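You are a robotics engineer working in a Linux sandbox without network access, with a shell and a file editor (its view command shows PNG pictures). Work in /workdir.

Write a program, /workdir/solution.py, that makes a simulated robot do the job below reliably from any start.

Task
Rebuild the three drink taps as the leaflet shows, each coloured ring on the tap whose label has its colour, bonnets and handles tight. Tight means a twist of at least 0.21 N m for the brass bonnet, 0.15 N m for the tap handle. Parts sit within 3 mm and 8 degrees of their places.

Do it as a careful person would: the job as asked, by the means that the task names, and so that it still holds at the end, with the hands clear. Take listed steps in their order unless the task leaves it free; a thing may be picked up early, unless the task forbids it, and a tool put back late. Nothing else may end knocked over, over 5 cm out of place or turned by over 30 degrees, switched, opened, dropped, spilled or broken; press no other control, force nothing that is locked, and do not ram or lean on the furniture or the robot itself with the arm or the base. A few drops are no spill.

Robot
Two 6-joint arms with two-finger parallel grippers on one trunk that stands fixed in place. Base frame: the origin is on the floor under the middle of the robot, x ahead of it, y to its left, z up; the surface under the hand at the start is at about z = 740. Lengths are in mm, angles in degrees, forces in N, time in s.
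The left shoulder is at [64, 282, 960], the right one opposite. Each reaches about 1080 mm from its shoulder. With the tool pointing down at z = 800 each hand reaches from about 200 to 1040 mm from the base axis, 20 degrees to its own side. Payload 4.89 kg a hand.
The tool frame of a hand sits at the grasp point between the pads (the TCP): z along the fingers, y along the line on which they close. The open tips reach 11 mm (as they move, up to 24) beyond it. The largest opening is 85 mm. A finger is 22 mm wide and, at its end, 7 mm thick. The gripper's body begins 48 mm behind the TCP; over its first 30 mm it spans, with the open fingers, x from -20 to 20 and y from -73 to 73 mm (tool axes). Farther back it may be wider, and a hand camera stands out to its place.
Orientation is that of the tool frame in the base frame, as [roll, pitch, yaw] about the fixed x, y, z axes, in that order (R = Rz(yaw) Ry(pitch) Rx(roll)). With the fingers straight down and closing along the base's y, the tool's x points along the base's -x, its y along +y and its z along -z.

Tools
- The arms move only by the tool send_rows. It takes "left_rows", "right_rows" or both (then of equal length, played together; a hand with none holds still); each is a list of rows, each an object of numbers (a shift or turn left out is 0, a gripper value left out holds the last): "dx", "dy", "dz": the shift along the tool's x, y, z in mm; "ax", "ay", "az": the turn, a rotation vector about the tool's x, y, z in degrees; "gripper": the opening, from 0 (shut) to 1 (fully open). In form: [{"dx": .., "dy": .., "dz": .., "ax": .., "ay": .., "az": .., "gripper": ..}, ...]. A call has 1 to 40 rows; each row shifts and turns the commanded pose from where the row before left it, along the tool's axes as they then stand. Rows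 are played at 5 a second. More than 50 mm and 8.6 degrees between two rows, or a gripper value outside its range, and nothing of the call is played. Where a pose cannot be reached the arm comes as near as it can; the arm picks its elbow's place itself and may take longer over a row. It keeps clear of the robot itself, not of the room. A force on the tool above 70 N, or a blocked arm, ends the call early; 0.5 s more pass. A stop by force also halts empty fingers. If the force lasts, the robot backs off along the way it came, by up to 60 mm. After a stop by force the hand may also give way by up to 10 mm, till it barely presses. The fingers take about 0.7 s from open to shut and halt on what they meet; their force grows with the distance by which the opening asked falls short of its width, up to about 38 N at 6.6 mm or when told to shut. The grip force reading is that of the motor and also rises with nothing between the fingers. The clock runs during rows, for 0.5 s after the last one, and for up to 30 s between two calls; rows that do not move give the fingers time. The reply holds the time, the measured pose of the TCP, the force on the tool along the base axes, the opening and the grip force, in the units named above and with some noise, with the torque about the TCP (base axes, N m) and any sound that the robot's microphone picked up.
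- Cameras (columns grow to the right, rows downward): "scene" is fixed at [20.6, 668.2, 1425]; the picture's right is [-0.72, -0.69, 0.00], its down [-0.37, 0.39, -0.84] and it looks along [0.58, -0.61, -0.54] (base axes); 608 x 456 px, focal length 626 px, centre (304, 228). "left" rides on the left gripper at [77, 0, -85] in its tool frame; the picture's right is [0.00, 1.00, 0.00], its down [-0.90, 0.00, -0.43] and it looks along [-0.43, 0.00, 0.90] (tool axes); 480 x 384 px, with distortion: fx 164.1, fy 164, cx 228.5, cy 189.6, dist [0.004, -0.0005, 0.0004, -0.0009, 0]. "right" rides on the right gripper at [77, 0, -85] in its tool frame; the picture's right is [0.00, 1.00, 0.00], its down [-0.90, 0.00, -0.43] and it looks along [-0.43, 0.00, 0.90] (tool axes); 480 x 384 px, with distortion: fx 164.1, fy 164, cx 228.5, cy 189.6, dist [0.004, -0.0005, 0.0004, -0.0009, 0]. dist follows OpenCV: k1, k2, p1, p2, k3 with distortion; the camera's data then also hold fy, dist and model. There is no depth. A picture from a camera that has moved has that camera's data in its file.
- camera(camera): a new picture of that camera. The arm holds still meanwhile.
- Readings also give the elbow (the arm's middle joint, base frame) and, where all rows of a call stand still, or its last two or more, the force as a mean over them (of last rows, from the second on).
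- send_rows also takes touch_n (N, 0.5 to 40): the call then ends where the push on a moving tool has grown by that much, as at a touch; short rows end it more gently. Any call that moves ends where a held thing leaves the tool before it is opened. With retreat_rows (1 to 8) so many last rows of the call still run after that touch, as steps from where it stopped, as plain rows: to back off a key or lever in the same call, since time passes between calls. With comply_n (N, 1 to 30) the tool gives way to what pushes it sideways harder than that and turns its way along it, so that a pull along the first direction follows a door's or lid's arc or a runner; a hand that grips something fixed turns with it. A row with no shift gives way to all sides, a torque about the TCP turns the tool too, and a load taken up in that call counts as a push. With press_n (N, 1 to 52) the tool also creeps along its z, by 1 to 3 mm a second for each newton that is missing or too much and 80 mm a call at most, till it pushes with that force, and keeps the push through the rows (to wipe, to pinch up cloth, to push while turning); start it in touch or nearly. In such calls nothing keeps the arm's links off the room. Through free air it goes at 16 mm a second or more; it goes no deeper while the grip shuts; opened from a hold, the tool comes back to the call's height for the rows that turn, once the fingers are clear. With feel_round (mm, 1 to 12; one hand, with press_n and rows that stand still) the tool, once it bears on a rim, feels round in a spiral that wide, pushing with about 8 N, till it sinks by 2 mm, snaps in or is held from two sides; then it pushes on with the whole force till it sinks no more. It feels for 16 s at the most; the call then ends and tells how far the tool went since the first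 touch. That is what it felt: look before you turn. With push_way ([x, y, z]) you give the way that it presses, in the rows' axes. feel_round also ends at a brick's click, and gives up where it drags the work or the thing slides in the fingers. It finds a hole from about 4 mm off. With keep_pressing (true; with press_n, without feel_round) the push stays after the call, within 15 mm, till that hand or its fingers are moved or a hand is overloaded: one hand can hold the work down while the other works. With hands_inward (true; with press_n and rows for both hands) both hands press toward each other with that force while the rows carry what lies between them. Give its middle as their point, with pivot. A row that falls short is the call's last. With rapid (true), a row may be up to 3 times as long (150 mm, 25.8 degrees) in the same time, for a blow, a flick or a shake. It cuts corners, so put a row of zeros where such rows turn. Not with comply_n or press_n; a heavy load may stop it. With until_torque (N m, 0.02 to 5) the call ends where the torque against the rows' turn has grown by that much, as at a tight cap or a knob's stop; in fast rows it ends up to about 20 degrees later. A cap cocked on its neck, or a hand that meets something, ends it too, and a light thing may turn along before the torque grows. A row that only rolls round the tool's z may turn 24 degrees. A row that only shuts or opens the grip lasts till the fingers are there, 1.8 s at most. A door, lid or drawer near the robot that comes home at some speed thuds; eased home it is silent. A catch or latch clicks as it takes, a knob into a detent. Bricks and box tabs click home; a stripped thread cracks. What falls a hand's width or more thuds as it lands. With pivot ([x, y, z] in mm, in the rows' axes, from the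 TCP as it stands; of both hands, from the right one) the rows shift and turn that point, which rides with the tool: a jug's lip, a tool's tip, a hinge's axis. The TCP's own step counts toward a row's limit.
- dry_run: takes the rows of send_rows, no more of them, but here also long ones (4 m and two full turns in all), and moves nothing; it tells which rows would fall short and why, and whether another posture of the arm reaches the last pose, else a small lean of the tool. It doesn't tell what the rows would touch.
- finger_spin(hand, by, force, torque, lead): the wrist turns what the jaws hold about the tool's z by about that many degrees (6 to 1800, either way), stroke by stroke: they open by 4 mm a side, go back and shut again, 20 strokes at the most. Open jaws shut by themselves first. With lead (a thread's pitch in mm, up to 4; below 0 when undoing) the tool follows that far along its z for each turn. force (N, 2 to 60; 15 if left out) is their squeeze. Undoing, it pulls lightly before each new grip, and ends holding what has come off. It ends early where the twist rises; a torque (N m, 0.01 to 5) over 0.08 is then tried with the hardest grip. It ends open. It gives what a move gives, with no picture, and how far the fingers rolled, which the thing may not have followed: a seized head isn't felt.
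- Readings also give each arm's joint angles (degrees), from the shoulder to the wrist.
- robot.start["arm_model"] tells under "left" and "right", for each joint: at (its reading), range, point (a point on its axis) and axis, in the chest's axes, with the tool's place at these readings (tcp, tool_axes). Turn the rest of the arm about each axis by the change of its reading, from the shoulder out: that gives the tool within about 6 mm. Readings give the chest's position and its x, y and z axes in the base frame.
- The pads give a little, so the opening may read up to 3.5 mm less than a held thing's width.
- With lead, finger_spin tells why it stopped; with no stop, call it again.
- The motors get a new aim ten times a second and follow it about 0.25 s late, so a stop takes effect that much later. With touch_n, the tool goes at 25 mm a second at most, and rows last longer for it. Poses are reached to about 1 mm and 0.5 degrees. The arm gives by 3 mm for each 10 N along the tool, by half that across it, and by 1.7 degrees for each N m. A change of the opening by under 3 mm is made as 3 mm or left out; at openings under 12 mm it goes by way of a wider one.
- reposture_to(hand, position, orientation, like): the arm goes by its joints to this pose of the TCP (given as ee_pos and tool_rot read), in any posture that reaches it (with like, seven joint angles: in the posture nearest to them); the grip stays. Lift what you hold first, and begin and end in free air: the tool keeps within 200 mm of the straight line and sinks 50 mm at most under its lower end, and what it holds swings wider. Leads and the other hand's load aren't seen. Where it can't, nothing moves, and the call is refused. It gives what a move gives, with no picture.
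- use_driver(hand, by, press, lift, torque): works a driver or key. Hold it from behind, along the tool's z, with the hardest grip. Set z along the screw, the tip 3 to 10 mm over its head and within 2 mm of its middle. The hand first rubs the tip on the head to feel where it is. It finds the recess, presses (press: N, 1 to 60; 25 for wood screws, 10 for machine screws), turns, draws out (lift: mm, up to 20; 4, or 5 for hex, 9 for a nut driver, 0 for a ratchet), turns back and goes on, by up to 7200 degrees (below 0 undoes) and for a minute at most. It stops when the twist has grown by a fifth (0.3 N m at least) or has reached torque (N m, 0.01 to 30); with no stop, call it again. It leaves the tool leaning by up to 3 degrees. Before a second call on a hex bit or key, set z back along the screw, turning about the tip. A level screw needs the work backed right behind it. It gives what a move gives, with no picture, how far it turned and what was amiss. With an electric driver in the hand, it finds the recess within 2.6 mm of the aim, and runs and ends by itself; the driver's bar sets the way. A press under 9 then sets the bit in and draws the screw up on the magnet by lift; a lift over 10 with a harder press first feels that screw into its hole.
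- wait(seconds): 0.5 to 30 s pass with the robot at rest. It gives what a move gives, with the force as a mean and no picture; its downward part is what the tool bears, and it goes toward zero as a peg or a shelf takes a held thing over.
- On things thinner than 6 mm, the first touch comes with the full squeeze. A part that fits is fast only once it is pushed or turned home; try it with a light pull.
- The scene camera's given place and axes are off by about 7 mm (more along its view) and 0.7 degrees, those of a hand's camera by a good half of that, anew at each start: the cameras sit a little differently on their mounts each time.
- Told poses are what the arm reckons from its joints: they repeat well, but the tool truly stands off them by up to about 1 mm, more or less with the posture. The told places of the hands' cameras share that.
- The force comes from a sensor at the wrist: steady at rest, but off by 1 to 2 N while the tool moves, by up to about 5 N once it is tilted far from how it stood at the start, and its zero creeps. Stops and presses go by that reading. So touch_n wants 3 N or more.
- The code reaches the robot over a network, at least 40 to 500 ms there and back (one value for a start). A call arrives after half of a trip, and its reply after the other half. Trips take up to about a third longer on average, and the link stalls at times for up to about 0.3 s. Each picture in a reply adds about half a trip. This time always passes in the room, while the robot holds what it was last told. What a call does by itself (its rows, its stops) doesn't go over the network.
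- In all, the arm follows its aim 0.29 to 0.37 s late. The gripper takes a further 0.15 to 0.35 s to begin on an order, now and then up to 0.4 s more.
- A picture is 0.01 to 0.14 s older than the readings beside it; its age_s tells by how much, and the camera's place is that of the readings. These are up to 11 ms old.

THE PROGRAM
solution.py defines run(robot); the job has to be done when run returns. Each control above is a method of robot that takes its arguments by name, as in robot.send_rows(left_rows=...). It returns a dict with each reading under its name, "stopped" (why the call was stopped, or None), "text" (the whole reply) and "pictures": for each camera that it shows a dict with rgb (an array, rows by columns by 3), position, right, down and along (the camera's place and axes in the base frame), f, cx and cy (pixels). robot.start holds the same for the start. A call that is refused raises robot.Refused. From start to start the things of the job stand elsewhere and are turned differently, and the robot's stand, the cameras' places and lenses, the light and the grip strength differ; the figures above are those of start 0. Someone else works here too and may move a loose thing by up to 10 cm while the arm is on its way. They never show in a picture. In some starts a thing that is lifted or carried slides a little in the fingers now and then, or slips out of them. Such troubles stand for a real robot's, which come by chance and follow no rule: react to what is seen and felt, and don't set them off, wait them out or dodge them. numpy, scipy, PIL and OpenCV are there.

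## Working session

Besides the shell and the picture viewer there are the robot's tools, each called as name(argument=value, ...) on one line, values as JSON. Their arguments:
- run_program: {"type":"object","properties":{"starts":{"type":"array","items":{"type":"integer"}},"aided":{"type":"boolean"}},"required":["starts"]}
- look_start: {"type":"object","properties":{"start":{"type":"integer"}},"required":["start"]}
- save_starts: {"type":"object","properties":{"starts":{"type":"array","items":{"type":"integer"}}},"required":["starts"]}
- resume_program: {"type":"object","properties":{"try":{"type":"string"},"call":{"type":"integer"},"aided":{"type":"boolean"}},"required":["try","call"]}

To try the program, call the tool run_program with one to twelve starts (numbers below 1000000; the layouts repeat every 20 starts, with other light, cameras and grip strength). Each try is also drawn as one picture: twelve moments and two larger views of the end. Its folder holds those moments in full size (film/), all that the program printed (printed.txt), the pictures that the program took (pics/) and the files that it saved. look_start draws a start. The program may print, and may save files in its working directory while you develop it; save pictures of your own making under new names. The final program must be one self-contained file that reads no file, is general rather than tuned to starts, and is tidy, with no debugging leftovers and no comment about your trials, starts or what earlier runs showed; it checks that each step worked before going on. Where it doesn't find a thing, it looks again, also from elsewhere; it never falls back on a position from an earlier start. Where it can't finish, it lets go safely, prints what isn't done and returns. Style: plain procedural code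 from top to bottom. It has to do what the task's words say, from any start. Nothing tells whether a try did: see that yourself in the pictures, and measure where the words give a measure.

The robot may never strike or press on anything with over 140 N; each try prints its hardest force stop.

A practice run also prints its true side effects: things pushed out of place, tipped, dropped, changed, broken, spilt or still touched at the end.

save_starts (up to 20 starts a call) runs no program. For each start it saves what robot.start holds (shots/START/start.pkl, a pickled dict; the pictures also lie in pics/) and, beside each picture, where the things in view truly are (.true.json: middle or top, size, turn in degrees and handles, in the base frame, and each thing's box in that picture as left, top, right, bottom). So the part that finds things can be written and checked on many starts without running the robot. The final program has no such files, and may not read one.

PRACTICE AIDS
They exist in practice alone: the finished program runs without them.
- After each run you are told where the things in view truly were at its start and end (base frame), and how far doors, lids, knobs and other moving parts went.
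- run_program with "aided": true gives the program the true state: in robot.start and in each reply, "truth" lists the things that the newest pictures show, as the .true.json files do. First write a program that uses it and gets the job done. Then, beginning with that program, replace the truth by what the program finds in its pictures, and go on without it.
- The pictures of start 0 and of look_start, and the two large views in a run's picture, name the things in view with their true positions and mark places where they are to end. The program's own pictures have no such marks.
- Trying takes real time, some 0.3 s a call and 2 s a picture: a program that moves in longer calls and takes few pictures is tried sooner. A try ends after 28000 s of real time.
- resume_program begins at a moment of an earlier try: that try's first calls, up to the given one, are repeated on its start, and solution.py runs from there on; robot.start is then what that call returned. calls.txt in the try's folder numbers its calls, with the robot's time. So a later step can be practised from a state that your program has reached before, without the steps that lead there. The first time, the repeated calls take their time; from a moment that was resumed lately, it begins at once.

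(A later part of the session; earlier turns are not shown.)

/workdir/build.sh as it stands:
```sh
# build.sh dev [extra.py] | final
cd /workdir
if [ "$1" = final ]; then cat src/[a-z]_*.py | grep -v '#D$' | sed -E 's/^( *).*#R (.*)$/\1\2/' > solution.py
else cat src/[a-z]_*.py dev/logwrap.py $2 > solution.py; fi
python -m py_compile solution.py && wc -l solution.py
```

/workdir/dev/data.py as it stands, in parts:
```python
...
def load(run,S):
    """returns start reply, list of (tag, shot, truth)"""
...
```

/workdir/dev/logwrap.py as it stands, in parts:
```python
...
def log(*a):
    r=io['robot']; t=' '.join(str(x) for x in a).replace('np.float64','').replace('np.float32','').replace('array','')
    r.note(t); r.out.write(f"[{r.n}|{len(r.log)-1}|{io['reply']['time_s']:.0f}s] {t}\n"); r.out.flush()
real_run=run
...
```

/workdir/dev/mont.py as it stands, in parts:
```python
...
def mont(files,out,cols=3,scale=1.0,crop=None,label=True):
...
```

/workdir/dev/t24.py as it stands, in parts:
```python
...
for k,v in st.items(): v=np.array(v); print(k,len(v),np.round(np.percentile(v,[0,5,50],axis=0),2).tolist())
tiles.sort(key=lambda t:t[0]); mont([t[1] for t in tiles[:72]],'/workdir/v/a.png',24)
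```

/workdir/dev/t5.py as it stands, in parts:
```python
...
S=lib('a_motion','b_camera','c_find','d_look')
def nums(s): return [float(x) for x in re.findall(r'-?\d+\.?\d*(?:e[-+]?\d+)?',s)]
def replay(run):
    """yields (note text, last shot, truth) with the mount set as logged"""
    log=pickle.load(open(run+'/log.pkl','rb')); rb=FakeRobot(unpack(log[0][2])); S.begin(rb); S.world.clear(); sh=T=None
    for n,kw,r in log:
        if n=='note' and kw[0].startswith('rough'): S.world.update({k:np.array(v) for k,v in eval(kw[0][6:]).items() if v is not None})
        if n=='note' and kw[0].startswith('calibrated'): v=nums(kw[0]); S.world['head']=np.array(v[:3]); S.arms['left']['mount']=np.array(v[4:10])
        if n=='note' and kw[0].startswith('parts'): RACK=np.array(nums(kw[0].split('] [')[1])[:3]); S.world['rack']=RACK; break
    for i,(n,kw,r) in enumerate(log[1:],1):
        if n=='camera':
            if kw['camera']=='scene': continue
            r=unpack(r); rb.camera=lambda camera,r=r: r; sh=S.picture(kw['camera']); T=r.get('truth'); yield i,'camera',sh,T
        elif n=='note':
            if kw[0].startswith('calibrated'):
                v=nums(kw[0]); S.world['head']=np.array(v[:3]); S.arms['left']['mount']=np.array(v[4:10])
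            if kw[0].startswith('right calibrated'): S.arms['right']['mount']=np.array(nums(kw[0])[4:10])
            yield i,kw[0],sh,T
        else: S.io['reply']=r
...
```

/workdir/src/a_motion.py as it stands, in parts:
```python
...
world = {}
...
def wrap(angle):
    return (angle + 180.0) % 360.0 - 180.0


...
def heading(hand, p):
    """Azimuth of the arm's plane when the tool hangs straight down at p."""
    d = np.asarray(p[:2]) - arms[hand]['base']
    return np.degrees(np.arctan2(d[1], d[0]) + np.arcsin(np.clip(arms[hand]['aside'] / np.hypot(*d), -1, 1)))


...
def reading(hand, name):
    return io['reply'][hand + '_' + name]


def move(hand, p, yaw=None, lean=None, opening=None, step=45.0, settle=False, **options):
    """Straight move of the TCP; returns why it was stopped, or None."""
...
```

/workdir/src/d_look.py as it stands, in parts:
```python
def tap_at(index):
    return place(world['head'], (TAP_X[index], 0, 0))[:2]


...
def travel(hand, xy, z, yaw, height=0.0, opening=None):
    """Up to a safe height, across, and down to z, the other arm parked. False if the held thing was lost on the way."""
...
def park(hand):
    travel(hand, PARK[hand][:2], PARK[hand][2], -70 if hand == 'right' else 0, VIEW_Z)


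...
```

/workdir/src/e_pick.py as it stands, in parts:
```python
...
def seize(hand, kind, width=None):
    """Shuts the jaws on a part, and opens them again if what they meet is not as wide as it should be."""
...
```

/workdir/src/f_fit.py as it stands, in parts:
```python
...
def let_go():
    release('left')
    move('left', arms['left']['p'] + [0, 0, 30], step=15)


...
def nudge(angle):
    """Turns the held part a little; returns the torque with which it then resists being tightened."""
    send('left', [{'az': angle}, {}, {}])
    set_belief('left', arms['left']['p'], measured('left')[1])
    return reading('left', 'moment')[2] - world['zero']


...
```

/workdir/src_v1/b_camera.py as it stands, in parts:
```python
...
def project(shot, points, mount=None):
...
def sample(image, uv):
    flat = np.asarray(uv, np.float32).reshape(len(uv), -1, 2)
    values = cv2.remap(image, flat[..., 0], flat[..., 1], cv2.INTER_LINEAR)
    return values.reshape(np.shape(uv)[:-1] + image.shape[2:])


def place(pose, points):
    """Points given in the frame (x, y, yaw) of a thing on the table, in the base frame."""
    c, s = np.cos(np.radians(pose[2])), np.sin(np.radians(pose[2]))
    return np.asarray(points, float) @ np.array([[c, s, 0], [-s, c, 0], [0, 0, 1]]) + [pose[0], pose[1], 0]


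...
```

```bash
cd /workdir; grep -hE "curve|back " runs/033_start21[5-8]/log.txt | cut -c1-170; ls dev; for f in dev/x[1-4].py; do echo "# $f"; head -30 $f; done; head -3 runs/033_start218/calls.txt; grep -n "== handle" runs/033_start218/log.txt runs/033_start217/log.txt
```

```text
[213|270|340s] curve [0.18 0.05 0.34 0.53]
[266|347|450s] curve [0.05 0.14 0.28 0.5 ]
[328|433|578s] curve [ 0.21  0.19  0.5   0.34  0.3   0.25  0.18  0.09 -0.04  0.39]
[440|588|824s] curve [0.06 0.06 0.11 0.12 0.13 0.18 0.26 0.26 0.28 0.34]
[441|591|825s] back -0.23
[487|648|921s] curve [0.14 0.16 0.18 0.21 0.2  0.25 0.27 0.31 0.31 0.38]
[488|651|922s] back -0.02
[531|705|1013s] curve [0.18 0.16 0.2  0.22 0.26 0.31 0.34]
[532|708|1014s] back -0.2
[258|332|421s] curve [0.41 0.57]
[299|390|513s] curve [0.05 0.1  0.19 0.35 0.54]
[370|487|650s] curve [0.06 0.48 0.47]
[492|655|888s] curve on [0.2  0.2  0.22 0.26]
[498|663|900s] curve [0.32 0.35]
[499|666|901s] back -0.22
[538|717|988s] curve on [0.16 0.18]
[546|727|1003s] curve [0.22 0.22 0.25 0.33]
[547|730|1004s] back -0.03
[618|813|1141s] curve [0.09 0.08 0.05 0.06 0.06 0.11 0.12 0.08 0.08 0.09 0.07 0.09 0.07 0.07 0.07 0.12 0.09 0.08 0.07 0.09 0.1  0.07 0.11 0.14 0.15 0.21 0.19 0.21 0.23 0.
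[619|816|1142s] back -0.17
[235|297|383s] curve [0.44 0.48]
[268|344|457s] curve [0.32 0.35 0.39]
[318|412|565s] curve [0.03 0.04 0.04 0.09 0.3  0.48]
[412|543|738s] curve on [0.05 0.06 0.1  0.12 0.15 0.16 0.22 0.26]
[418|551|749s] curve [0.31 0.33]
[419|554|750s] back -0.19
[463|609|841s] curve [0.16 0.15 0.18 0.23 0.2  0.25 0.28 0.33]
[464|612|842s] back -0.18
[506|665|933s] curve [0.09 0.22 0.26 0.3  0.29 0.35]
[507|668|934s] back -0.23
[257|323|419s] curve [0.06 0.04 0.1  0.2  0.27 0.34 0.36 0.29 0.31 0.24 0.28 0.28 0.44]
[296|376|498s] curve [ 0.42  0.36  0.33  0.27  0.29  0.18  0.11 -0.01  0.4 ]
[332|426|572s] curve [0.   0.04 0.01 0.2  0.37 0.4 ]
[424|554|734s] curve [0.11 0.15 0.16 0.21 0.22 0.29 0.35]
[425|557|736s] back -0.02
[472|615|829s] curve [0.09 0.09 0.11 0.11 0.15 0.17 0.19 0.24 0.25 0.3  0.36]
[473|618|831s] back -0.2
[518|674|926s] curve [0.08 0.11 0.14 0.17 0.18 0.2  0.21 0.25 0.35]
[519|677|928s] back 0.01
ba1.py
ba2.py
base.py
cal.npy
chk.py
cs.py
d1.py
data.py
e1.py
e10.py
e11.py
e12.py
e13.py
e14.py
e15.py
e16.py
e2.py
e3.py
e4.py
e5.py
e6.py
e7.py
e8.py
e9.py
ev.sh
geo.py
lint.py
logwrap.py
model.py
mont.py
off.py
pic.py
rough.pkl
show.sh
sum.sh
t1.py
t10.py
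t11.py
t12.py
t13.py
t14.py
t15.py
t16.py
t17.py
t18.py
t19.py
t2.py
t20.py
t21.py
t22.py
t23.py
t24.py
t25.py
t3.py
t4.py
t5.py
t6.py
t7.py
t8.py
t9.py
tilts.py
top.py
tr.py
tr2.py
x0.npy
x1.py
x2.py
x3.py
x4.py
x5.py
x6.py
# dev/x1.py
def tr(tag):
    picture('left'); T=io['robot'].truth; p=measured('left')[0]
    s=' '.join(f"{t['name'][4]}{t['yaw']:.0f}" for t in T if np.hypot(*(np.array(t['centre'][:2])-p[:2]))<15 and ('lever' in t['name'] or 'handle' in t['name']) or 'head' in t['name'])
    print(tag,round(reading('left','tool_rot')[2]),twist(),s,end=' | ')
def main(robot):
    robot.start['arm_model']=pickle.loads(MODEL); begin(robot); world.update(parts=[],safe=935)
    tr('0')
    for k in range(8): send('left',[{'az':-2.0},{},{}]); tr('b')
    for k in range(4): send('left',[{'az':4.0},{},{}]); tr('f')
    print()
    for k in range(14): send('left',[{'az':4.0},{},{}]); tr('f')
    print()
    for k in range(8): send('left',[{'az':-2.0},{},{}]); tr('b')
    grip('left',48); tr('open')
    for k in range(3): io['reply']=robot.wait(seconds=30); tr('w')
# dev/x2.py
def tr(tag):
    picture('left'); T=io['robot'].truth; p=measured('left')[0]
    H=[t for t in T if 'head' in t['name']][0]; hy=H['yaw']
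    s=' '.join(f"{t['name'][4]}{(t['yaw']-hy+90)%180-90:.0f}" for t in T if np.hypot(*(np.array(t['centre'][:2])-p[:2]))<15 and ('lever' in t['name'] or 'handle' in t['name']))
    print(tag,round(reading('left','tool_rot')[2]),twist(),s,end=' | ')
def main(robot):
    robot.start['arm_model']=pickle.loads(MODEL); begin(robot); world.update(parts=[],safe=935)
    tr('0'); robot.camera(camera='scene'); robot.camera(camera='right'); tr('0')
    p=measured('left')[0]
    grip('left',45); move('left',(*p[:2],958),heading('left',p)+100,settle=True); grip('left',0); tr('regrip')
    def up(aim):
        for k in range(30):
            send('left',[{'az':3.0},{},{}])
            if twist()>aim: break
        tr('\nf')
    up(0.5)
    for k in range(12): send('left',[{'az':-3},{},{}]); tr('b')
    up(0.33)
    for k in range(6): send('left',[{'az':-0.06}]*25); tr('slow')
    up(0.33)
    for k in range(4): send('left',[{'az':-3},{},{'az':2},{},{'az':-3},{},{'az':2},{},{'az':-3},{},{'az':2},{},{}]); tr('rock')
# dev/x3.py
def main(robot):
    begin(robot); world.update({'idle twist':0}, parts=[], safe=935)
    survey(); park('left')
    for kind,n in (('bonnet',4),('yellow ring',2),('blue ring',2)):
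        part=min((p for p in world['parts'] if p['kind']==kind),key=lambda p:np.hypot(*(p['at']-TIP_AT)))
        hold=HOLD[shape_of(kind)]
        if not take_part('right',part): continue
        for k in range(n):
            tip_over(kind)
            p=arms['right']['p'][:2].copy(); yaw=arms['right']['yaw']
            look('right',p,980,yaw)
            t=min((t for t in robot.truth if kind in t['name']),key=lambda t:np.hypot(*(t['centre'][:2]-p)))
            print(kind,k,p,round(yaw),t); xy=np.array(t['centre'][:2])
            log('SET',kind,k,t['centre'],t['tilt'],yaw)
            for z,dy in ((935,40),(850,110),(800,70)):
                w=wrist_yaw('right',xy,yaw+dy)
                q=xy+77*turn_z(w).apply((1,0,0))[:2]
                move('right',(*q,z),w,settle=True); picture('right')
            for dy in (180,0):
                move('right',(*xy,802),wrist_yaw('right',xy,yaw+dy),opening=hold['opening'],settle=True); picture('right')
            if k==n-1: world['parts'].append(dict(kind='done',at=xy)); break
            move('right',(*xy,786),settle=True); move('right',(*xy,766),step=5,touch_n=6); print('width',grip('right',0))
        part=dict(kind=kind,at=xy); world['parts'].pop()
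        if take_part('right',part):
            world['parts'].append(dict(kind='done',at=xy)); world['parts'].append(dict(kind='done',at=xy+[0,-80])); set_down('right',kind); world['parts'][-3:]=[dict(world['parts'][-1],kind='done')]
    park('right')
# dev/x4.py
def true_of(kind,near):
    ts=[t for t in io['robot'].truth if kind in t['name']]
    return min(ts,key=lambda t:np.hypot(*(np.array(t['centre'][:2])-near)))
def inspect(kind,at):
    for hand in ('right','left'):
        if not reaches(hand,at): continue
        for z,lean in ((790,0),(772,0),(775,-20)):
            off=77 if lean==0 else 92
            views=[(at+off*direction(yaw),yaw) for yaw in heading(hand,at)+np.array([150,-150,120,-120,90,-90])]
            views=[v for v in views if hand_room(v[0],z,v[1],10)>25 and all(np.hypot(*(v[0]-p['at']))>45 for p in world['parts'])]
            if not views: log('no view'); continue
            xy,yaw=views[0]; yaw=wrist_yaw(hand,xy,yaw)
            if z==790: travel(hand,xy,z,yaw,opening=14)
            else: move(hand,(*xy,z),yaw,lean=Rot.from_euler('y',lean,degrees=True),settle=True)
            picture(hand); t=true_of(kind,at)
            log('INSPECT',hand,kind,z,lean,t['centre'],t['tilt'])
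        move(hand,arms[hand]['p']+[0,0,30],settle=True)
def main(robot):
    begin(robot); survey()
    for kind in ('bush','red ring','blue ring','yellow ring'):
        part=min((p for p in world['parts'] if p['kind']==kind and not p.get('done')),key=lambda p:np.hypot(*(p['at']-TIP_AT)))
        if not reaches('right',part['at']): continue
        inspect(kind,part['at'])
        log('==',kind,0)
        if not take_part('right',part): continue
        tip_over(heading('right',TIP_AT)-70)
        for k in range(2):
            t=true_of(kind,arms['right']['p'][:2]); at=np.array(t['centre'][:2])
            log('SET',kind,t['centre'],t['tilt'],[(p['kind'],p['at'].round()) for p in world['parts'] if np.hypot(*(p['at']-at))<40])
            if not 45<t['tilt']<135: break
1 3.7 s send_rows
2 5.6 s send_rows
3 5.7 s camera
runs/033_start218/log.txt:120:[385|505|650s] == handle 0
runs/033_start218/log.txt:133:[427|560|738s] == handle 1
runs/033_start218/log.txt:146:[475|621|833s] == handle 2
runs/033_start217/log.txt:121:[372|493|650s] == handle 0
runs/033_start217/log.txt:136:[421|557|753s] == handle 1
runs/033_start217/log.txt:149:[466|615|845s] == handle 2
```

```bash
cd /workdir; for f in $(grep -lE "rock|\| w " runs/*/printed.txt); do echo "# $f"; head -c 3500 $f; echo; done
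```

```text
# runs/021_start127/printed.txt
0 20 0.52 h-72 l-83 h-38 | b 21 -0.17 h-72 l-82 h-37 | b 23 -0.04 h-72 l-80 h-35 | b 25 -0.06 h-72 l-78 h-33 | b 27 -0.05 h-72 l-76 h-31 | b 29 -0.03 h-72 l-74 h-29 | b 31 -0.01 h-72 l-72 h-27 | b 33 -0.01 h-72 l-70 h-25 | b 35 -0.03 h-72 l-68 h-23 | f 31 0.03 h-72 l-72 h-27 | f 27 0.03 h-72 l-76 h-31 | f 23 0.13 h-72 l-80 h-35 | f 20 0.51 h-72 l-83 h-38 | 
f 16 0.57 h-72 l-84 h-42 | f 12 0.48 h-72 l-84 h-42 | f 8 0.52 h-72 l-84 h-42 | f 4 0.49 h-72 l-84 h-43 | f 0 0.51 h-72 l-84 h-43 | f -4 0.53 h-72 l-84 h-44 | f -8 0.51 h-72 l-84 h-44 | f -11 0.49 h-72 l-84 h-45 | f -12 0.34 h-72 l-84 h-45 | f -12 0.25 h-72 l-84 h-45 | f -12 0.26 h-72 l-84 h-45 | f -12 0.26 h-72 l-84 h-45 | f -12 0.28 h-72 l-84 h-45 | f -12 0.36 h-72 l-83 h-45 | 
b -12 -0.34 h-72 l-82 h-44 | b -9 -0.31 h-72 l-81 h-43 | b -8 -0.18 h-72 l-79 h-41 | b -5 -0.09 h-72 l-77 h-39 | b -3 -0.05 h-72 l-75 h-37 | b -1 0.0 h-72 l-73 h-35 | b 1 -0.01 h-72 l-71 h-33 | b 3 0.0 h-72 l-69 h-30 | open 3 0.03 h-72 l-69 h-30 | w 3 0.02 h-72 l-69 h-30 | w 3 0.02 h-72 l-69 h-30 | w 3 0.03 h-72 l-69 h-30 | 
# runs/024_start135/printed.txt
0 45 -0.08 h89 H-93 [613.0, 69.0] [-0.2, -0.8, 0.1] | regrip -108 0.01 h89 H-93 [613.0, 69.0] [1.5, -0.9, 0.0] | 
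f -164 0.41 h33 H-93 [613.0, 69.0] [0.2, -0.1, 1.3] | b -164 0.02 h33 H-93 [613.0, 69.0] [-0.1, 0.0, 1.0] | w -164 0.1 h33 H-93 [613.0, 69.0] [-0.1, 0.1, 0.9] | b -164 -0.17 h33 H-93 [613.0, 69.0] [0.1, 0.3, 1.1] | w -164 0.01 h34 H-93 [613.0, 69.0] [0.0, -0.1, 0.9] | b -164 -0.15 h34 H-93 [613.0, 69.0] [0.2, -0.2, 0.9] | w -163 -0.01 h34 H-93 [613.0, 69.0] [0.2, -0.1, 1.2] | b -163 -0.31 h35 H-93 [613.0, 69.0] [0.4, 0.1, 1.3] | 
f -164 0.44 h33 H-93 [613.0, 69.0] [0.5, -0.4, 1.4] | b -164 0.0 h33 H-93 [613.0, 69.0] [0.7, 0.3, 1.5] | dx -163 -0.28 h34 H-93 [613.0, 69.0] [0.7, 0.4, 1.3] | dx -162 -0.32 h35 H-93 [613.0, 69.0] [0.7, 0.1, 1.2] | dx -160 -0.27 h37 H-93 [613.0, 69.0] [0.8, 0.1, 0.9] | 
f -162 0.42 h35 H-93 [613.0, 69.0] [0.2, -0.2, 1.6] | b -162 0.01 h35 H-93 [613.0, 69.0] [0.8, 0.1, 1.4] | dy -161 -0.26 h37 H-93 [613.0, 69.0] [0.5, 0.0, 2.0] | dy -159 -0.27 h38 H-93 [613.0, 69.0] [0.0, 0.0, 1.5] | dy -158 -0.2 h39 H-93 [613.0, 69.0] [0.5, 0.6, 2.1] | 
f -165 0.5 h32 H-93 [613.0, 69.0] [0.0, 0.3, 1.5] | b -166 -0.18 h32 H-93 [613.0, 69.0] [0.2, -0.1, 1.2] | dz -164 -0.31 h33 H-93 [613.0, 69.0] [-0.1, 0.3, -1.5] | dz -163 -0.27 h34 H-93 [613.0, 69.0] [-0.2, 0.8, -1.1] | dz -161 -0.25 h35 H-93 [613.0, 69.0] [-0.2, 0.1, -1.3] | 
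# runs/025_start135/printed.txt
0 45 -0.08 h89 | 0 45 -0.08 h89 | regrip -108 -0.01 h89 | 
f -170 0.53 h28 | b -169 -0.37 h29 | b -166 -0.33 h32 | b -163 -0.34 h35 | b -160 -0.33 h38 | b -157 -0.29 h41 | b -154 -0.28 h44 | b -151 -0.25 h47 | b -148 -0.24 h50 | b -145 -0.2 h53 | b -142 -0.19 h56 | b -139 -0.16 h59 | b -136 -0.13 h62 | 
f -156 0.35 h42 | slow -155 -0.19 h42 | slow -154 -0.26 h44 | slow -152 -0.24 h45 | slow -151 -0.17 h46 | slow -149 -0.22 h48 | slow -148 -0.26 h49 | 
f -156 0.34 h41 | rock -153 0.33 h44 | rock -150 0.29 h47 | rock -147 0.26 h50 | rock -144 0.19 h53 | 
```

```bash
cd /workdir; cat > dev/x7.py <<'E'
def main(robot):
    real_run(robot)
    for index in range(3):
        xy = tap_at(index)
        travel('left', xy, 1010, heading('left', xy) + 100, opening=48)
        move('left', (*xy, 962), settle=True, step=10)
        world['zero'] = reading('left', 'moment')[2]
        seize('left', 'handle')
        print('tap', index, 'twist at each further 2 degrees:', [round(float(nudge(2.0)), 2) for _ in range(12)])
        let_go()
    park('left')
E
sh build.sh dev dev/x7.py
```

```text
1178 solution.py
```

run_program(starts=[227,228,229], aided=true)

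```text
start 227: the program crashed; ended at 200 s after 133 calls; force stops 0; side effects: none; picture: runs/034_start227/film.png
truly, at the start (base frame, mm): tap head middle [604.0, 56.0, 796.0], turned -72.0 degrees; tap lever middle [535.0, 331.0, 777.0], turned -109.0 degrees; nylon bush middle [673.0, -204.0, 744.0], turned 149.0 degrees; blue ring middle [594.0, -199.0, 747.0], turned 58.0 degrees; tap lever middle [592.0, 311.0, 777.0], turned -109.0 degrees; nylon bush middle [431.0, 48.0, 744.0], turned -125.0 degrees; red ring middle [726.0, -270.0, 747.0], turned -158.0 degrees; tap lever middle [648.0, 292.0, 777.0], turned -109.0 degrees; nylon bush middle [681.0, -149.0, 744.0], turned 110.0 degrees; yellow ring middle [534.0, -276.0, 747.0], turned -178.0 degrees; brass bonnet middle [398.0, -258.0, 750.0], turned 137.0 degrees; tap handle middle [555.0, 388.0, 810.0], turned 71.0 degrees; brass bonnet middle [478.0, -290.0, 750.0], turned 21.0 degrees; tap handle middle [611.0, 368.0, 810.0], turned 71.0 degrees; brass bonnet middle [537.0, -339.0, 750.0], turned -11.0 degrees; tap handle middle [668.0, 348.0, 810.0], turned 71.0 degrees
truly, at the end (base frame, mm): tap head middle [604.0, 56.0, 796.0], turned -72.0 degrees; tap lever middle [535.0, 331.0, 777.0], turned -109.0 degrees; tap lever middle [592.0, 311.0, 777.0], turned -109.0 degrees; tap handle middle [555.0, 388.0, 810.0], turned 71.0 degrees; tap handle middle [611.0, 368.0, 810.0], turned 72.0 degrees; brass bonnet middle [537.0, -339.0, 750.0], turned -11.0 degrees; tap handle middle [667.0, 349.0, 810.0], turned 71.0 degrees; drying rack middle [601.0, 340.0, 758.0], turned -109.0 degrees; tap leaflet middle [871.0, -105.0, 873.0], turned -89.0 degrees
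Traceback (most recent call last):
  File "solution.py", line 1130, in run
    mount(kind_of(shape, world['labels'][index]), index)
    ~~~~~^^^^^^^^^^^^^^^^^^^^^^^^^^^^^^^^^^^^^^^^^^^^^^^
  File "solution.py", line 1088, in mount
    fetch_from_rack(kind)
    ~~~~~~~~~~~~~~~^^^^^^
  File "solution.py", line 944, in fetch_from_rack
    raise RuntimeError('no %s could be taken from the rack' % kind)
RuntimeError: no lever could be taken from the rack
Stopped: no lever could be taken from the rack. Not done: lever on tap 1, lever on tap 2, lever on tap 3, bush on tap 1, bush on tap 2, bush on tap 3, bonnet on tap 1, bonnet on tap 2, bonnet on tap 3, ring on tap 1, ring on tap 2, ring on tap 3, handle on tap 1, handle on tap 2, handle on tap 3.
tap 0 twist at each further 2 degrees: [0.02, 0.0, -0.01, -0.02, -0.01, -0.03, 0.0, 0.0, 0.0, 0.0, 0.01, -0.01]
Traceback (most recent call last):
  File "solution.py", line 1165, in run
    try: (main if 'main' in globals() else real_run)(robot)
         ~~~~~~~~~~~~~~~~~~~~~~~~~~~~~~~~~~~~~~~~~~~^^^^^^^
  File "solution.py", line 1177, in main
    let_go()
    ~~~~~~^^
  File "solution.py", line 983, in let_go
    release('left')
    ~~~~~~~^^^^^^^^
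  File "solution.py", line 683, in release
    grip(hand, HOLD[shape_of(arms[hand]['held'])]['opening'])
                    ~~~~~~~~^^^^^^^^^^^^^^^^^^^^
  File "solution.py", line 675, in shape_of
    return kind.split()[-1]
           ^^^^^^^^^^
AttributeError: 'NoneType' object has no attribute 'split'

start 228: the program crashed; ended at 193 s after 131 calls; force stops 0; side effects: none; picture: runs/034_start228/film.png
truly, at the start (base frame, mm): tap head middle [531.0, 35.0, 796.0], turned 12.0 degrees; tap lever middle [530.0, 274.0, 777.0], turned -115.0 degrees; nylon bush middle [715.0, -246.0, 744.0], turned -43.0 degrees; blue ring middle [533.0, -114.0, 747.0], turned 23.0 degrees; tap lever middle [585.0, 248.0, 777.0], turned -115.0 degrees; nylon bush middle [634.0, -253.0, 744.0], turned -90.0 degrees; red ring middle [641.0, -116.0, 747.0], turned -79.0 degrees; tap lever middle [639.0, 223.0, 777.0], turned -115.0 degrees; nylon bush middle [581.0, -153.0, 744.0], turned 118.0 degrees; yellow ring middle [613.0, -207.0, 747.0], turned -42.0 degrees; brass bonnet middle [488.0, -309.0, 750.0], turned -121.0 degrees; tap handle middle [556.0, 328.0, 810.0], turned 65.0 degrees; brass bonnet middle [650.0, -423.0, 750.0], turned 155.0 degrees; tap handle middle [610.0, 303.0, 810.0], turned 65.0 degrees; brass bonnet middle [434.0, -192.0, 750.0], turned 27.0 degrees; tap handle middle [664.0, 277.0, 810.0], turned 65.0 degrees
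truly, at the end (base frame, mm): tap head middle [531.0, 35.0, 796.0], turned 12.0 degrees; tap lever middle [530.0, 274.0, 777.0], turned -115.0 degrees; nylon bush middle [715.0, -246.0, 744.0], turned -43.0 degrees; blue ring middle [533.0, -114.0, 747.0], turned 23.0 degrees; tap lever middle [585.0, 248.0, 777.0], turned -115.0 degrees; nylon bush middle [634.0, -253.0, 744.0], turned -90.0 degrees; red ring middle [641.0, -116.0, 747.0], turned -79.0 degrees; tap lever middle [639.0, 223.0, 777.0], turned -115.0 degrees; nylon bush middle [581.0, -153.0, 744.0], turned 118.0 degrees; yellow ring middle [613.0, -207.0, 747.0], turned -42.0 degrees; brass bonnet middle [488.0, -309.0, 750.0], turned -121.0 degrees; tap handle middle [556.0, 328.0, 810.0], turned 65.0 degrees; brass bonnet middle [650.0, -423.0, 750.0], turned 155.0 degrees; tap handle middle [610.0, 303.0, 810.0], turned 64.0 degrees; brass bonnet middle [434.0, -192.0, 750.0], turned 27.0 degrees; tap handle middle [664.0, 277.0, 810.0], turned 65.0 degrees
Traceback (most recent call last):
  File "solution.py", line 1130, in run
    mount(kind_of(shape, world['labels'][index]), index)
    ~~~~~^^^^^^^^^^^^^^^^^^^^^^^^^^^^^^^^^^^^^^^^^^^^^^^
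  File "solution.py", line 1088, in mount
    fetch_from_rack(kind)
    ~~~~~~~~~~~~~~~^^^^^^
  File "solution.py", line 944, in fetch_from_rack
    raise RuntimeError('no %s could be taken from the rack' % kind)
RuntimeError: no lever could be taken from the rack
Stopped: no lever could be taken from the rack. Not done: lever on tap 1, lever on tap 2, lever on tap 3, bush on tap 1, bush on tap 2, bush on tap 3, bonnet on tap 1, bonnet on tap 2, bonnet on tap 3, ring on tap 1, ring on tap 2, ring on tap 3, handle on tap 1, handle on tap 2, handle on tap 3.
tap 0 twist at each further 2 degrees: [0.01, 0.03, -0.01, -0.02, 0.01, 0.0, 0.01, 0.01, 0.0, -0.02, -0.03, 0.0]
Traceback (most recent call last):
  File "solution.py", line 1165, in run
    try: (main if 'main' in globals() else real_run)(robot)
         ~~~~~~~~~~~~~~~~~~~~~~~~~~~~~~~~~~~~~~~~~~~^^^^^^^
  File "solution.py", line 1177, in main
    let_go()
    ~~~~~~^^
  File "solution.py", line 983, in let_go
    release('left')
    ~~~~~~~^^^^^^^^
  File "solution.py", line 683, in release
    grip(hand, HOLD[shape_of(arms[hand]['held'])]['opening'])
                    ~~~~~~~~^^^^^^^^^^^^^^^^^^^^
  File "solution.py", line 675, in shape_of
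    return kind.split()[-1]
           ^^^^^^^^^^
AttributeError: 'NoneType' object has no attribute 'split'

start 229: the program ran to its end; ended at 1186 s after 574 calls; force stops 0; side effects: none; picture: runs/034_start229/film.png
truly, at the start (base frame, mm): tap head middle [642.0, 84.0, 796.0], turned -100.0 degrees; tap lever middle [654.0, 315.0, 777.0], turned -90.0 degrees; nylon bush middle [615.0, -145.0, 744.0], turned -165.0 degrees; blue ring middle [479.0, -86.0, 747.0], turned -105.0 degrees; tap lever middle [714.0, 315.0, 777.0], turned -90.0 degrees; nylon bush middle [681.0, -239.0, 744.0], turned 140.0 degrees; red ring middle [676.0, -287.0, 747.0], turned 117.0 degrees; tap lever middle [774.0, 316.0, 777.0], turned -90.0 degrees; nylon bush middle [721.0, -136.0, 744.0], turned -78.0 degrees; yellow ring middle [481.0, -18.0, 747.0], turned 151.0 degrees; brass bonnet middle [430.0, 128.0, 750.0], turned -114.0 degrees; tap handle middle [654.0, 375.0, 810.0], turned 90.0 degrees; brass bonnet middle [525.0, -182.0, 750.0], turned -3.0 degrees; tap handle middle [714.0, 375.0, 810.0], turned 90.0 degrees; brass bonnet middle [396.0, 12.0, 750.0], turned -92.0 degrees; tap handle middle [774.0, 376.0, 810.0], turned 90.0 degrees
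truly, at the end (base frame, mm): tap head middle [642.0, 84.0, 796.0], turned -100.0 degrees; blue ring middle [637.0, 177.0, 872.0], turned -109.0 degrees; red ring middle [622.0, 88.0, 872.0], turned 116.0 degrees; yellow ring middle [606.0, -1.0, 872.0], turned 149.0 degrees; brass bonnet middle [637.0, 176.0, 854.0], turned -120.0 degrees; tap handle middle [637.0, 176.0, 925.0], turned -69.0 degrees; brass bonnet middle [607.0, -1.0, 854.0], turned -14.0 degrees; tap handle middle [622.0, 88.0, 925.0], turned -68.0 degrees; brass bonnet middle [622.0, 88.0, 854.0], turned -96.0 degrees; tap handle middle [607.0, -1.0, 925.0], turned -77.0 degrees
tap 0 twist at each further 2 degrees: [0.04, 0.07, 0.17, 0.31, 0.3, 0.32, 0.36, 0.36, 0.41, 0.41, 0.47, 0.47]
tap 1 twist at each further 2 degrees: [0.06, 0.12, 0.23, 0.26, 0.33, 0.31, 0.37, 0.38, 0.36, 0.41, 0.44, 0.48]
tap 2 twist at each further 2 degrees: [0.31, 0.32, 0.36, 0.38, 0.36, 0.41, 0.43, 0.44, 0.47, 0.49, 0.56, 0.5]
```

```bash
cd /workdir; cut -c1-330 runs/034_start227/log.txt; cut -c1-330 runs/034_start228/log.txt; grep -h "parts (" runs/033*/log.txt runs/028*/log.txt runs/034_start229/log.txt| cut -c1-130
```

```text
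[13|14|20s] rough {'head': ([580.,  50., 288.]), 'rack': ([600., 340.,  72.]), 'leaflet': ([ 770., -120.,    0.])}
[44|46|61s] calibrated [584.52  49.31 287.53] 0.7808460634547592 [-0.32  0.09 -0.34 -0.51  2.33  3.61]
[44|47|61s] parts ('blue', 'red', 'yellow') [0, 0] [600. 340.  72.] [('bush', ([431.,  48.])), ('bonnet', ([ 398., -258.])), ('bonnet', ([ 479., -293.])), ('yellow ring', ([ 534., -276.])), ('blue ring', ([ 593., -200.])), ('bonnet', ([ 537., -339.])), ('bush', ([ 681., -149.])), ('bush', ([ 673., -205.])), ('red ring', ([ 726.,
[77|81|109s] right calibrated [584.84  49.99 287.55] 0.8126293995859213 [ 0.18  0.21 -0.02  0.91 -0.43  0.39]
[77|82|109s] == lever 0
[81|87|119s] rack [601.78 339.25  70.89] 0.64
[84|91|123s] rack near [0.23 0.44 0.02] 0.67
[86|94|127s] ODD width lever 26.8
[90|99|132s] rack [601.73 339.23  70.96] 0.59
[93|103|136s] rack near [ 0.38  0.28 -0.28] 0.66
[97|108|142s] rack [601.91 339.16  70.7 ] 0.59
[100|112|146s] rack near [0.25 0.44 0.17] 0.68
[104|117|152s] rack [601.95 338.92  70.88] 0.56
[107|121|156s] rack near [ 0.16  0.61 -0.04] 0.62
[111|126|163s] rack [601.46 339.55  70.92] 0.52
[114|130|167s] rack near [ 0.78 -0.13 -0.02] 0.71
[120|137|182s] ODD width handle 0.0
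[133|151|200s] END
[13|14|20s] rough {'head': ([535.,  15.,  12.]), 'rack': ([595., 275.,  64.]), 'leaflet': ([ 780., -140.,   -2.])}
[44|46|60s] calibrated [534.72  15.5   12.31] 0.7740232312565998 [-0.28  0.36  0.18 -2.75 -0.6  -0.13]
[44|47|60s] parts ('blue', 'red', 'yellow') [0, 0] [595. 275.  64.] [('bush', ([ 579., -153.])), ('bush', ([ 633., -253.])), ('bonnet', ([ 434., -191.])), ('blue ring', ([ 531., -114.])), ('bonnet', ([ 487., -310.])), ('yellow ring', ([ 612., -207.])), ('red ring', ([ 640., -116.])), ('bush', ([ 713., -246.])), ('bonnet', ([ 648
[77|81|107s] right calibrated [535.32  15.15  12.39] 0.7224513847967 [-0.15  0.06  0.26  0.01 -1.03 -1.75]
[77|82|107s] == lever 0
[81|87|116s] rack [596.98 275.27  64.63] 0.7
[84|91|120s] rack near [ 0.88 -0.08  0.26] 0.65
[88|96|126s] rack [597.45 275.24  64.59] 0.56
[91|100|130s] rack near [ 0.11  0.51 -0.16] 0.75
[95|105|136s] rack [597.57 275.05  64.15] 0.6
[98|109|140s] rack near [-0.22  0.51  0.67] 0.72
[102|114|146s] rack [597.23 275.83  64.46] 0.61
[105|118|149s] rack near [ 0.64 -0.51  0.4 ] 0.8
[109|123|156s] rack [597.16 275.2   64.69] 0.63
[112|127|159s] rack near [ 0.32  0.1  -0.07] 0.84
[118|134|174s] ODD width handle 0.0
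[131|148|192s] END
[44|47|59s] parts ('blue', 'red', 'yellow') [(-0.31518003), (-0.18871067)] [615. 335. 284.] [('bush', ([ 372., -120.])), ('bush', 
[44|47|56s] parts ('blue', 'red', 'yellow') [(-0.1872888), (-0.10209461)] [615. 300. 300.] [('bush', ([ 562., -213.])), ('yellow r
[44|47|59s] parts ('blue', 'red', 'yellow') [(-2.3225572), (-1.0475872)] [705. 295. 284.] [('bush', ([ 397., -277.])), ('bush', ([
[44|47|56s] parts ('blue', 'red', 'yellow') [(-0.64430344), (-0.28397593)] [635. 400. 292.] [('bush', ([ 422., -127.])), ('bonnet'
[44|47|56s] parts ('blue', 'red', 'yellow') [(-0.5437259), (-0.3603711)] [640. 415. 288.] [('bush', ([521.,  47.])), ('bonnet', ([
[44|47|62s] parts ('blue', 'red', 'yellow') [(-0.46286428), (-0.21070875)] [630. 370. 280.] [('bush', ([529.,  78.])), ('blue ring
[45|48|58s] parts ('blue', 'red', 'yellow') [(-1.9549236), (-0.99044526)] [720. 290. 288.] [('red ring', ([ 556., -225.])), ('yell
[44|47|56s] parts ('blue', 'red', 'yellow') [(-1.992277), (-0.6742815)] [685. 325. 236.] [('bonnet', ([380., -88.])), ('bush', ([4
[44|47|68s] parts ('blue', 'red', 'yellow') [(-2.182725), (-1.0290644)] [675. 295. 288.] [('bonnet', ([ 465., -325.])), ('red ring
[44|47|76s] parts ('blue', 'red', 'yellow') [(-2.17361), (-1.5575417)] [550. 280. 248.] [('bonnet', ([ 360., -142.])), ('red ring'
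[45|48|69s] parts ('blue', 'red', 'yellow') [(-2.295242), (-1.5623581)] [660. 340. 272.] [('bush', ([374.,   6.])), ('bush', ([ 53
[44|47|60s] parts ('blue', 'red', 'yellow') [(-0.25841877), (-0.15367638)] [605. 275. 292.] [('bush', ([ 452., -148.])), ('bush', 
[44|47|59s] parts ('blue', 'red', 'yellow') [(-2.1297007), (-0.68954414)] [640. 305. 304.] [('bush', ([ 445., -222.])), ('blue rin
[44|47|57s] parts ('blue', 'red', 'yellow') [(-2.3348937), (-1.177211)] [710. 300. 284.] [('bush', ([ 396., -278.])), ('bush', ([ 
[44|47|65s] parts ('blue', 'red', 'yellow') [(-2.3710282), (-1.0516542)] [665. 345. 272.] [('bush', ([375.,   6.])), ('bush', ([ 5
[44|47|58s] parts ('blue', 'red', 'yellow') [(-1.9901127), (-1.5205176)] [710. 350. 272.] [('bonnet', ([430., 129.])), ('bonnet', 
[45|48|56s] parts ('blue', 'red', 'yellow') [(-2.4260187), (-1.363979)] [720. 315. 272.] [('bush', ([477.,  33.])), ('yellow ring'
[44|47|76s] parts ('blue', 'red', 'yellow') [(-0.721437), (-0.16766866)] [650. 375. 304.] [('bush', ([567., 229.])), ('bush', ([ 5
[45|48|72s] parts ('blue', 'red', 'yellow') [(-2.0605936), (-1.3973213)] [710. 345. 272.] [('bonnet', ([430., 129.])), ('bonnet', 
```

```bash
cd /workdir/dev; cat > t26.py <<'E'
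from t5 import *
S.log=lambda *a: None
np.set_printoptions(precision=2)
rows=[]; tiles=[]
def contrast(sh,rack,zs,x=30):
    pts=np.array([(x,y,z) for y in S.RACK_Y for z in zs],float)
    uv=S.project(sh,S.place(rack,[pts,pts*[-1,1,1]]))
    w=(S.sample(sh['clear'],uv)>0.99).all(0); l=S.sample(sh['tone'],uv)[...,2]
    return ((l[0]-l[1])*w).sum(), w.sum()
for run in sorted(glob.glob('../runs/02[268]_*')+glob.glob('../runs/03[34]_*')):
    try: log=pickle.load(open(run+'/log.pkl','rb'))
    except Exception: continue
    T=[t for n,kw,r in log for t in (r.get('truth') or []) if 'rack' in t['name']]
    shots=[]; rough=None
    for i,t,sh,_ in replay(run):
        if t=='camera': shots.append(sh)
        if t.startswith('rack ['): rack=np.array(nums(t)[:3]); break
    if abs(S.wrap(rack[2]-T[0]['yaw']))>90: rack[2]+=180
    a=np.array([contrast(s,rack,(825,840)) for s in shots[:6]]).sum(0)
    b=contrast(shots[-1],rack,(845,852)); c=contrast(shots[-1],rack,(850,),36)
    rows.append((a[0]/max(a[1],1),a[1],b[0]/max(b[1],1),b[1],c[0]/max(c[1],1)))
    if len(tiles)<6 or '034' in run: tiles.append(shots[-1]['rgb'][:230,90:370,::-1])
rows=np.array(rows); print(len(rows)); print(rows.min(0)); print(np.median(rows,0)); print(rows[-3:])
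mont(tiles,'/workdir/v/a.png',5)
E
python t26.py
```

```text
Traceback (most recent call last):
  File "/workdir/dev/t26.py", line 18, in <module>
    if abs(S.wrap(rack[2]-T[0]['yaw']))>90: rack[2]+=180
                          ~^^^
IndexError: list index out of range
```

View /workdir/v/a.png

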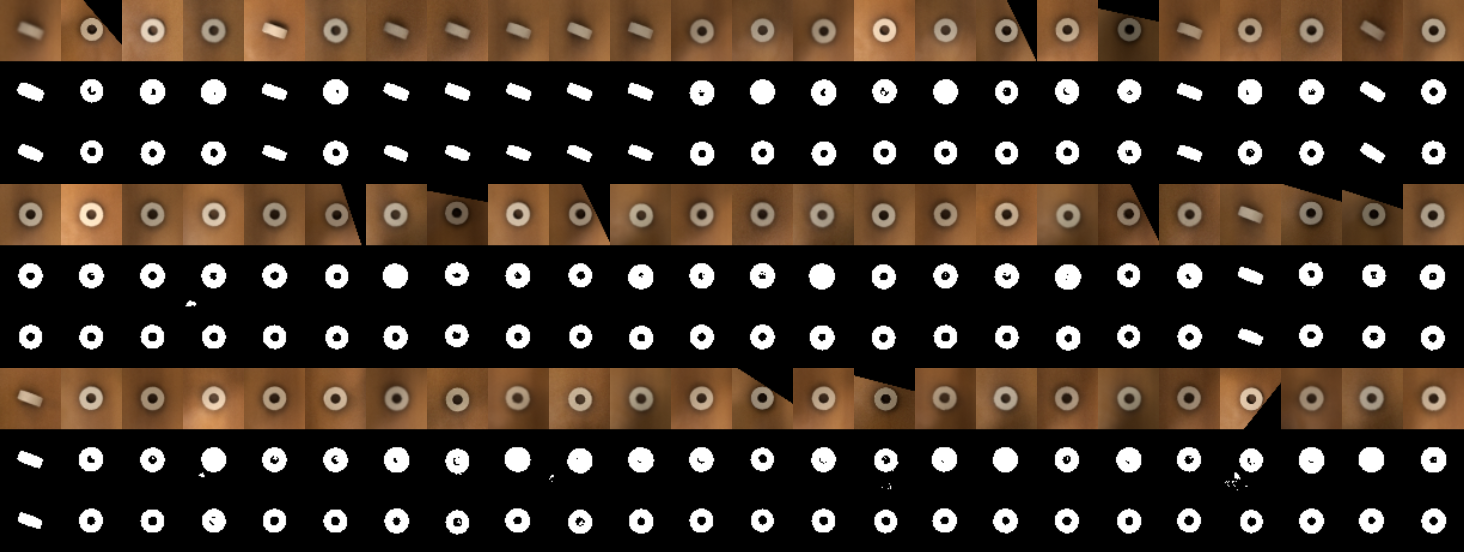

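```bash
cd /workdir/dev; sed -i "s/if 'rack' in t\['name'\]\]/if 'lever' in t['name']]/" t26.py; python t26.py
```

```text
45
[0.33 9.   0.21 6.   0.66]
[ 0.48 12.    0.35  6.    0.77]
[[ 0.52 12.    0.33  6.    0.66]
 [ 0.48 13.    0.24  6.    0.73]
 [ 0.48 12.    0.37  6.    0.79]]
```

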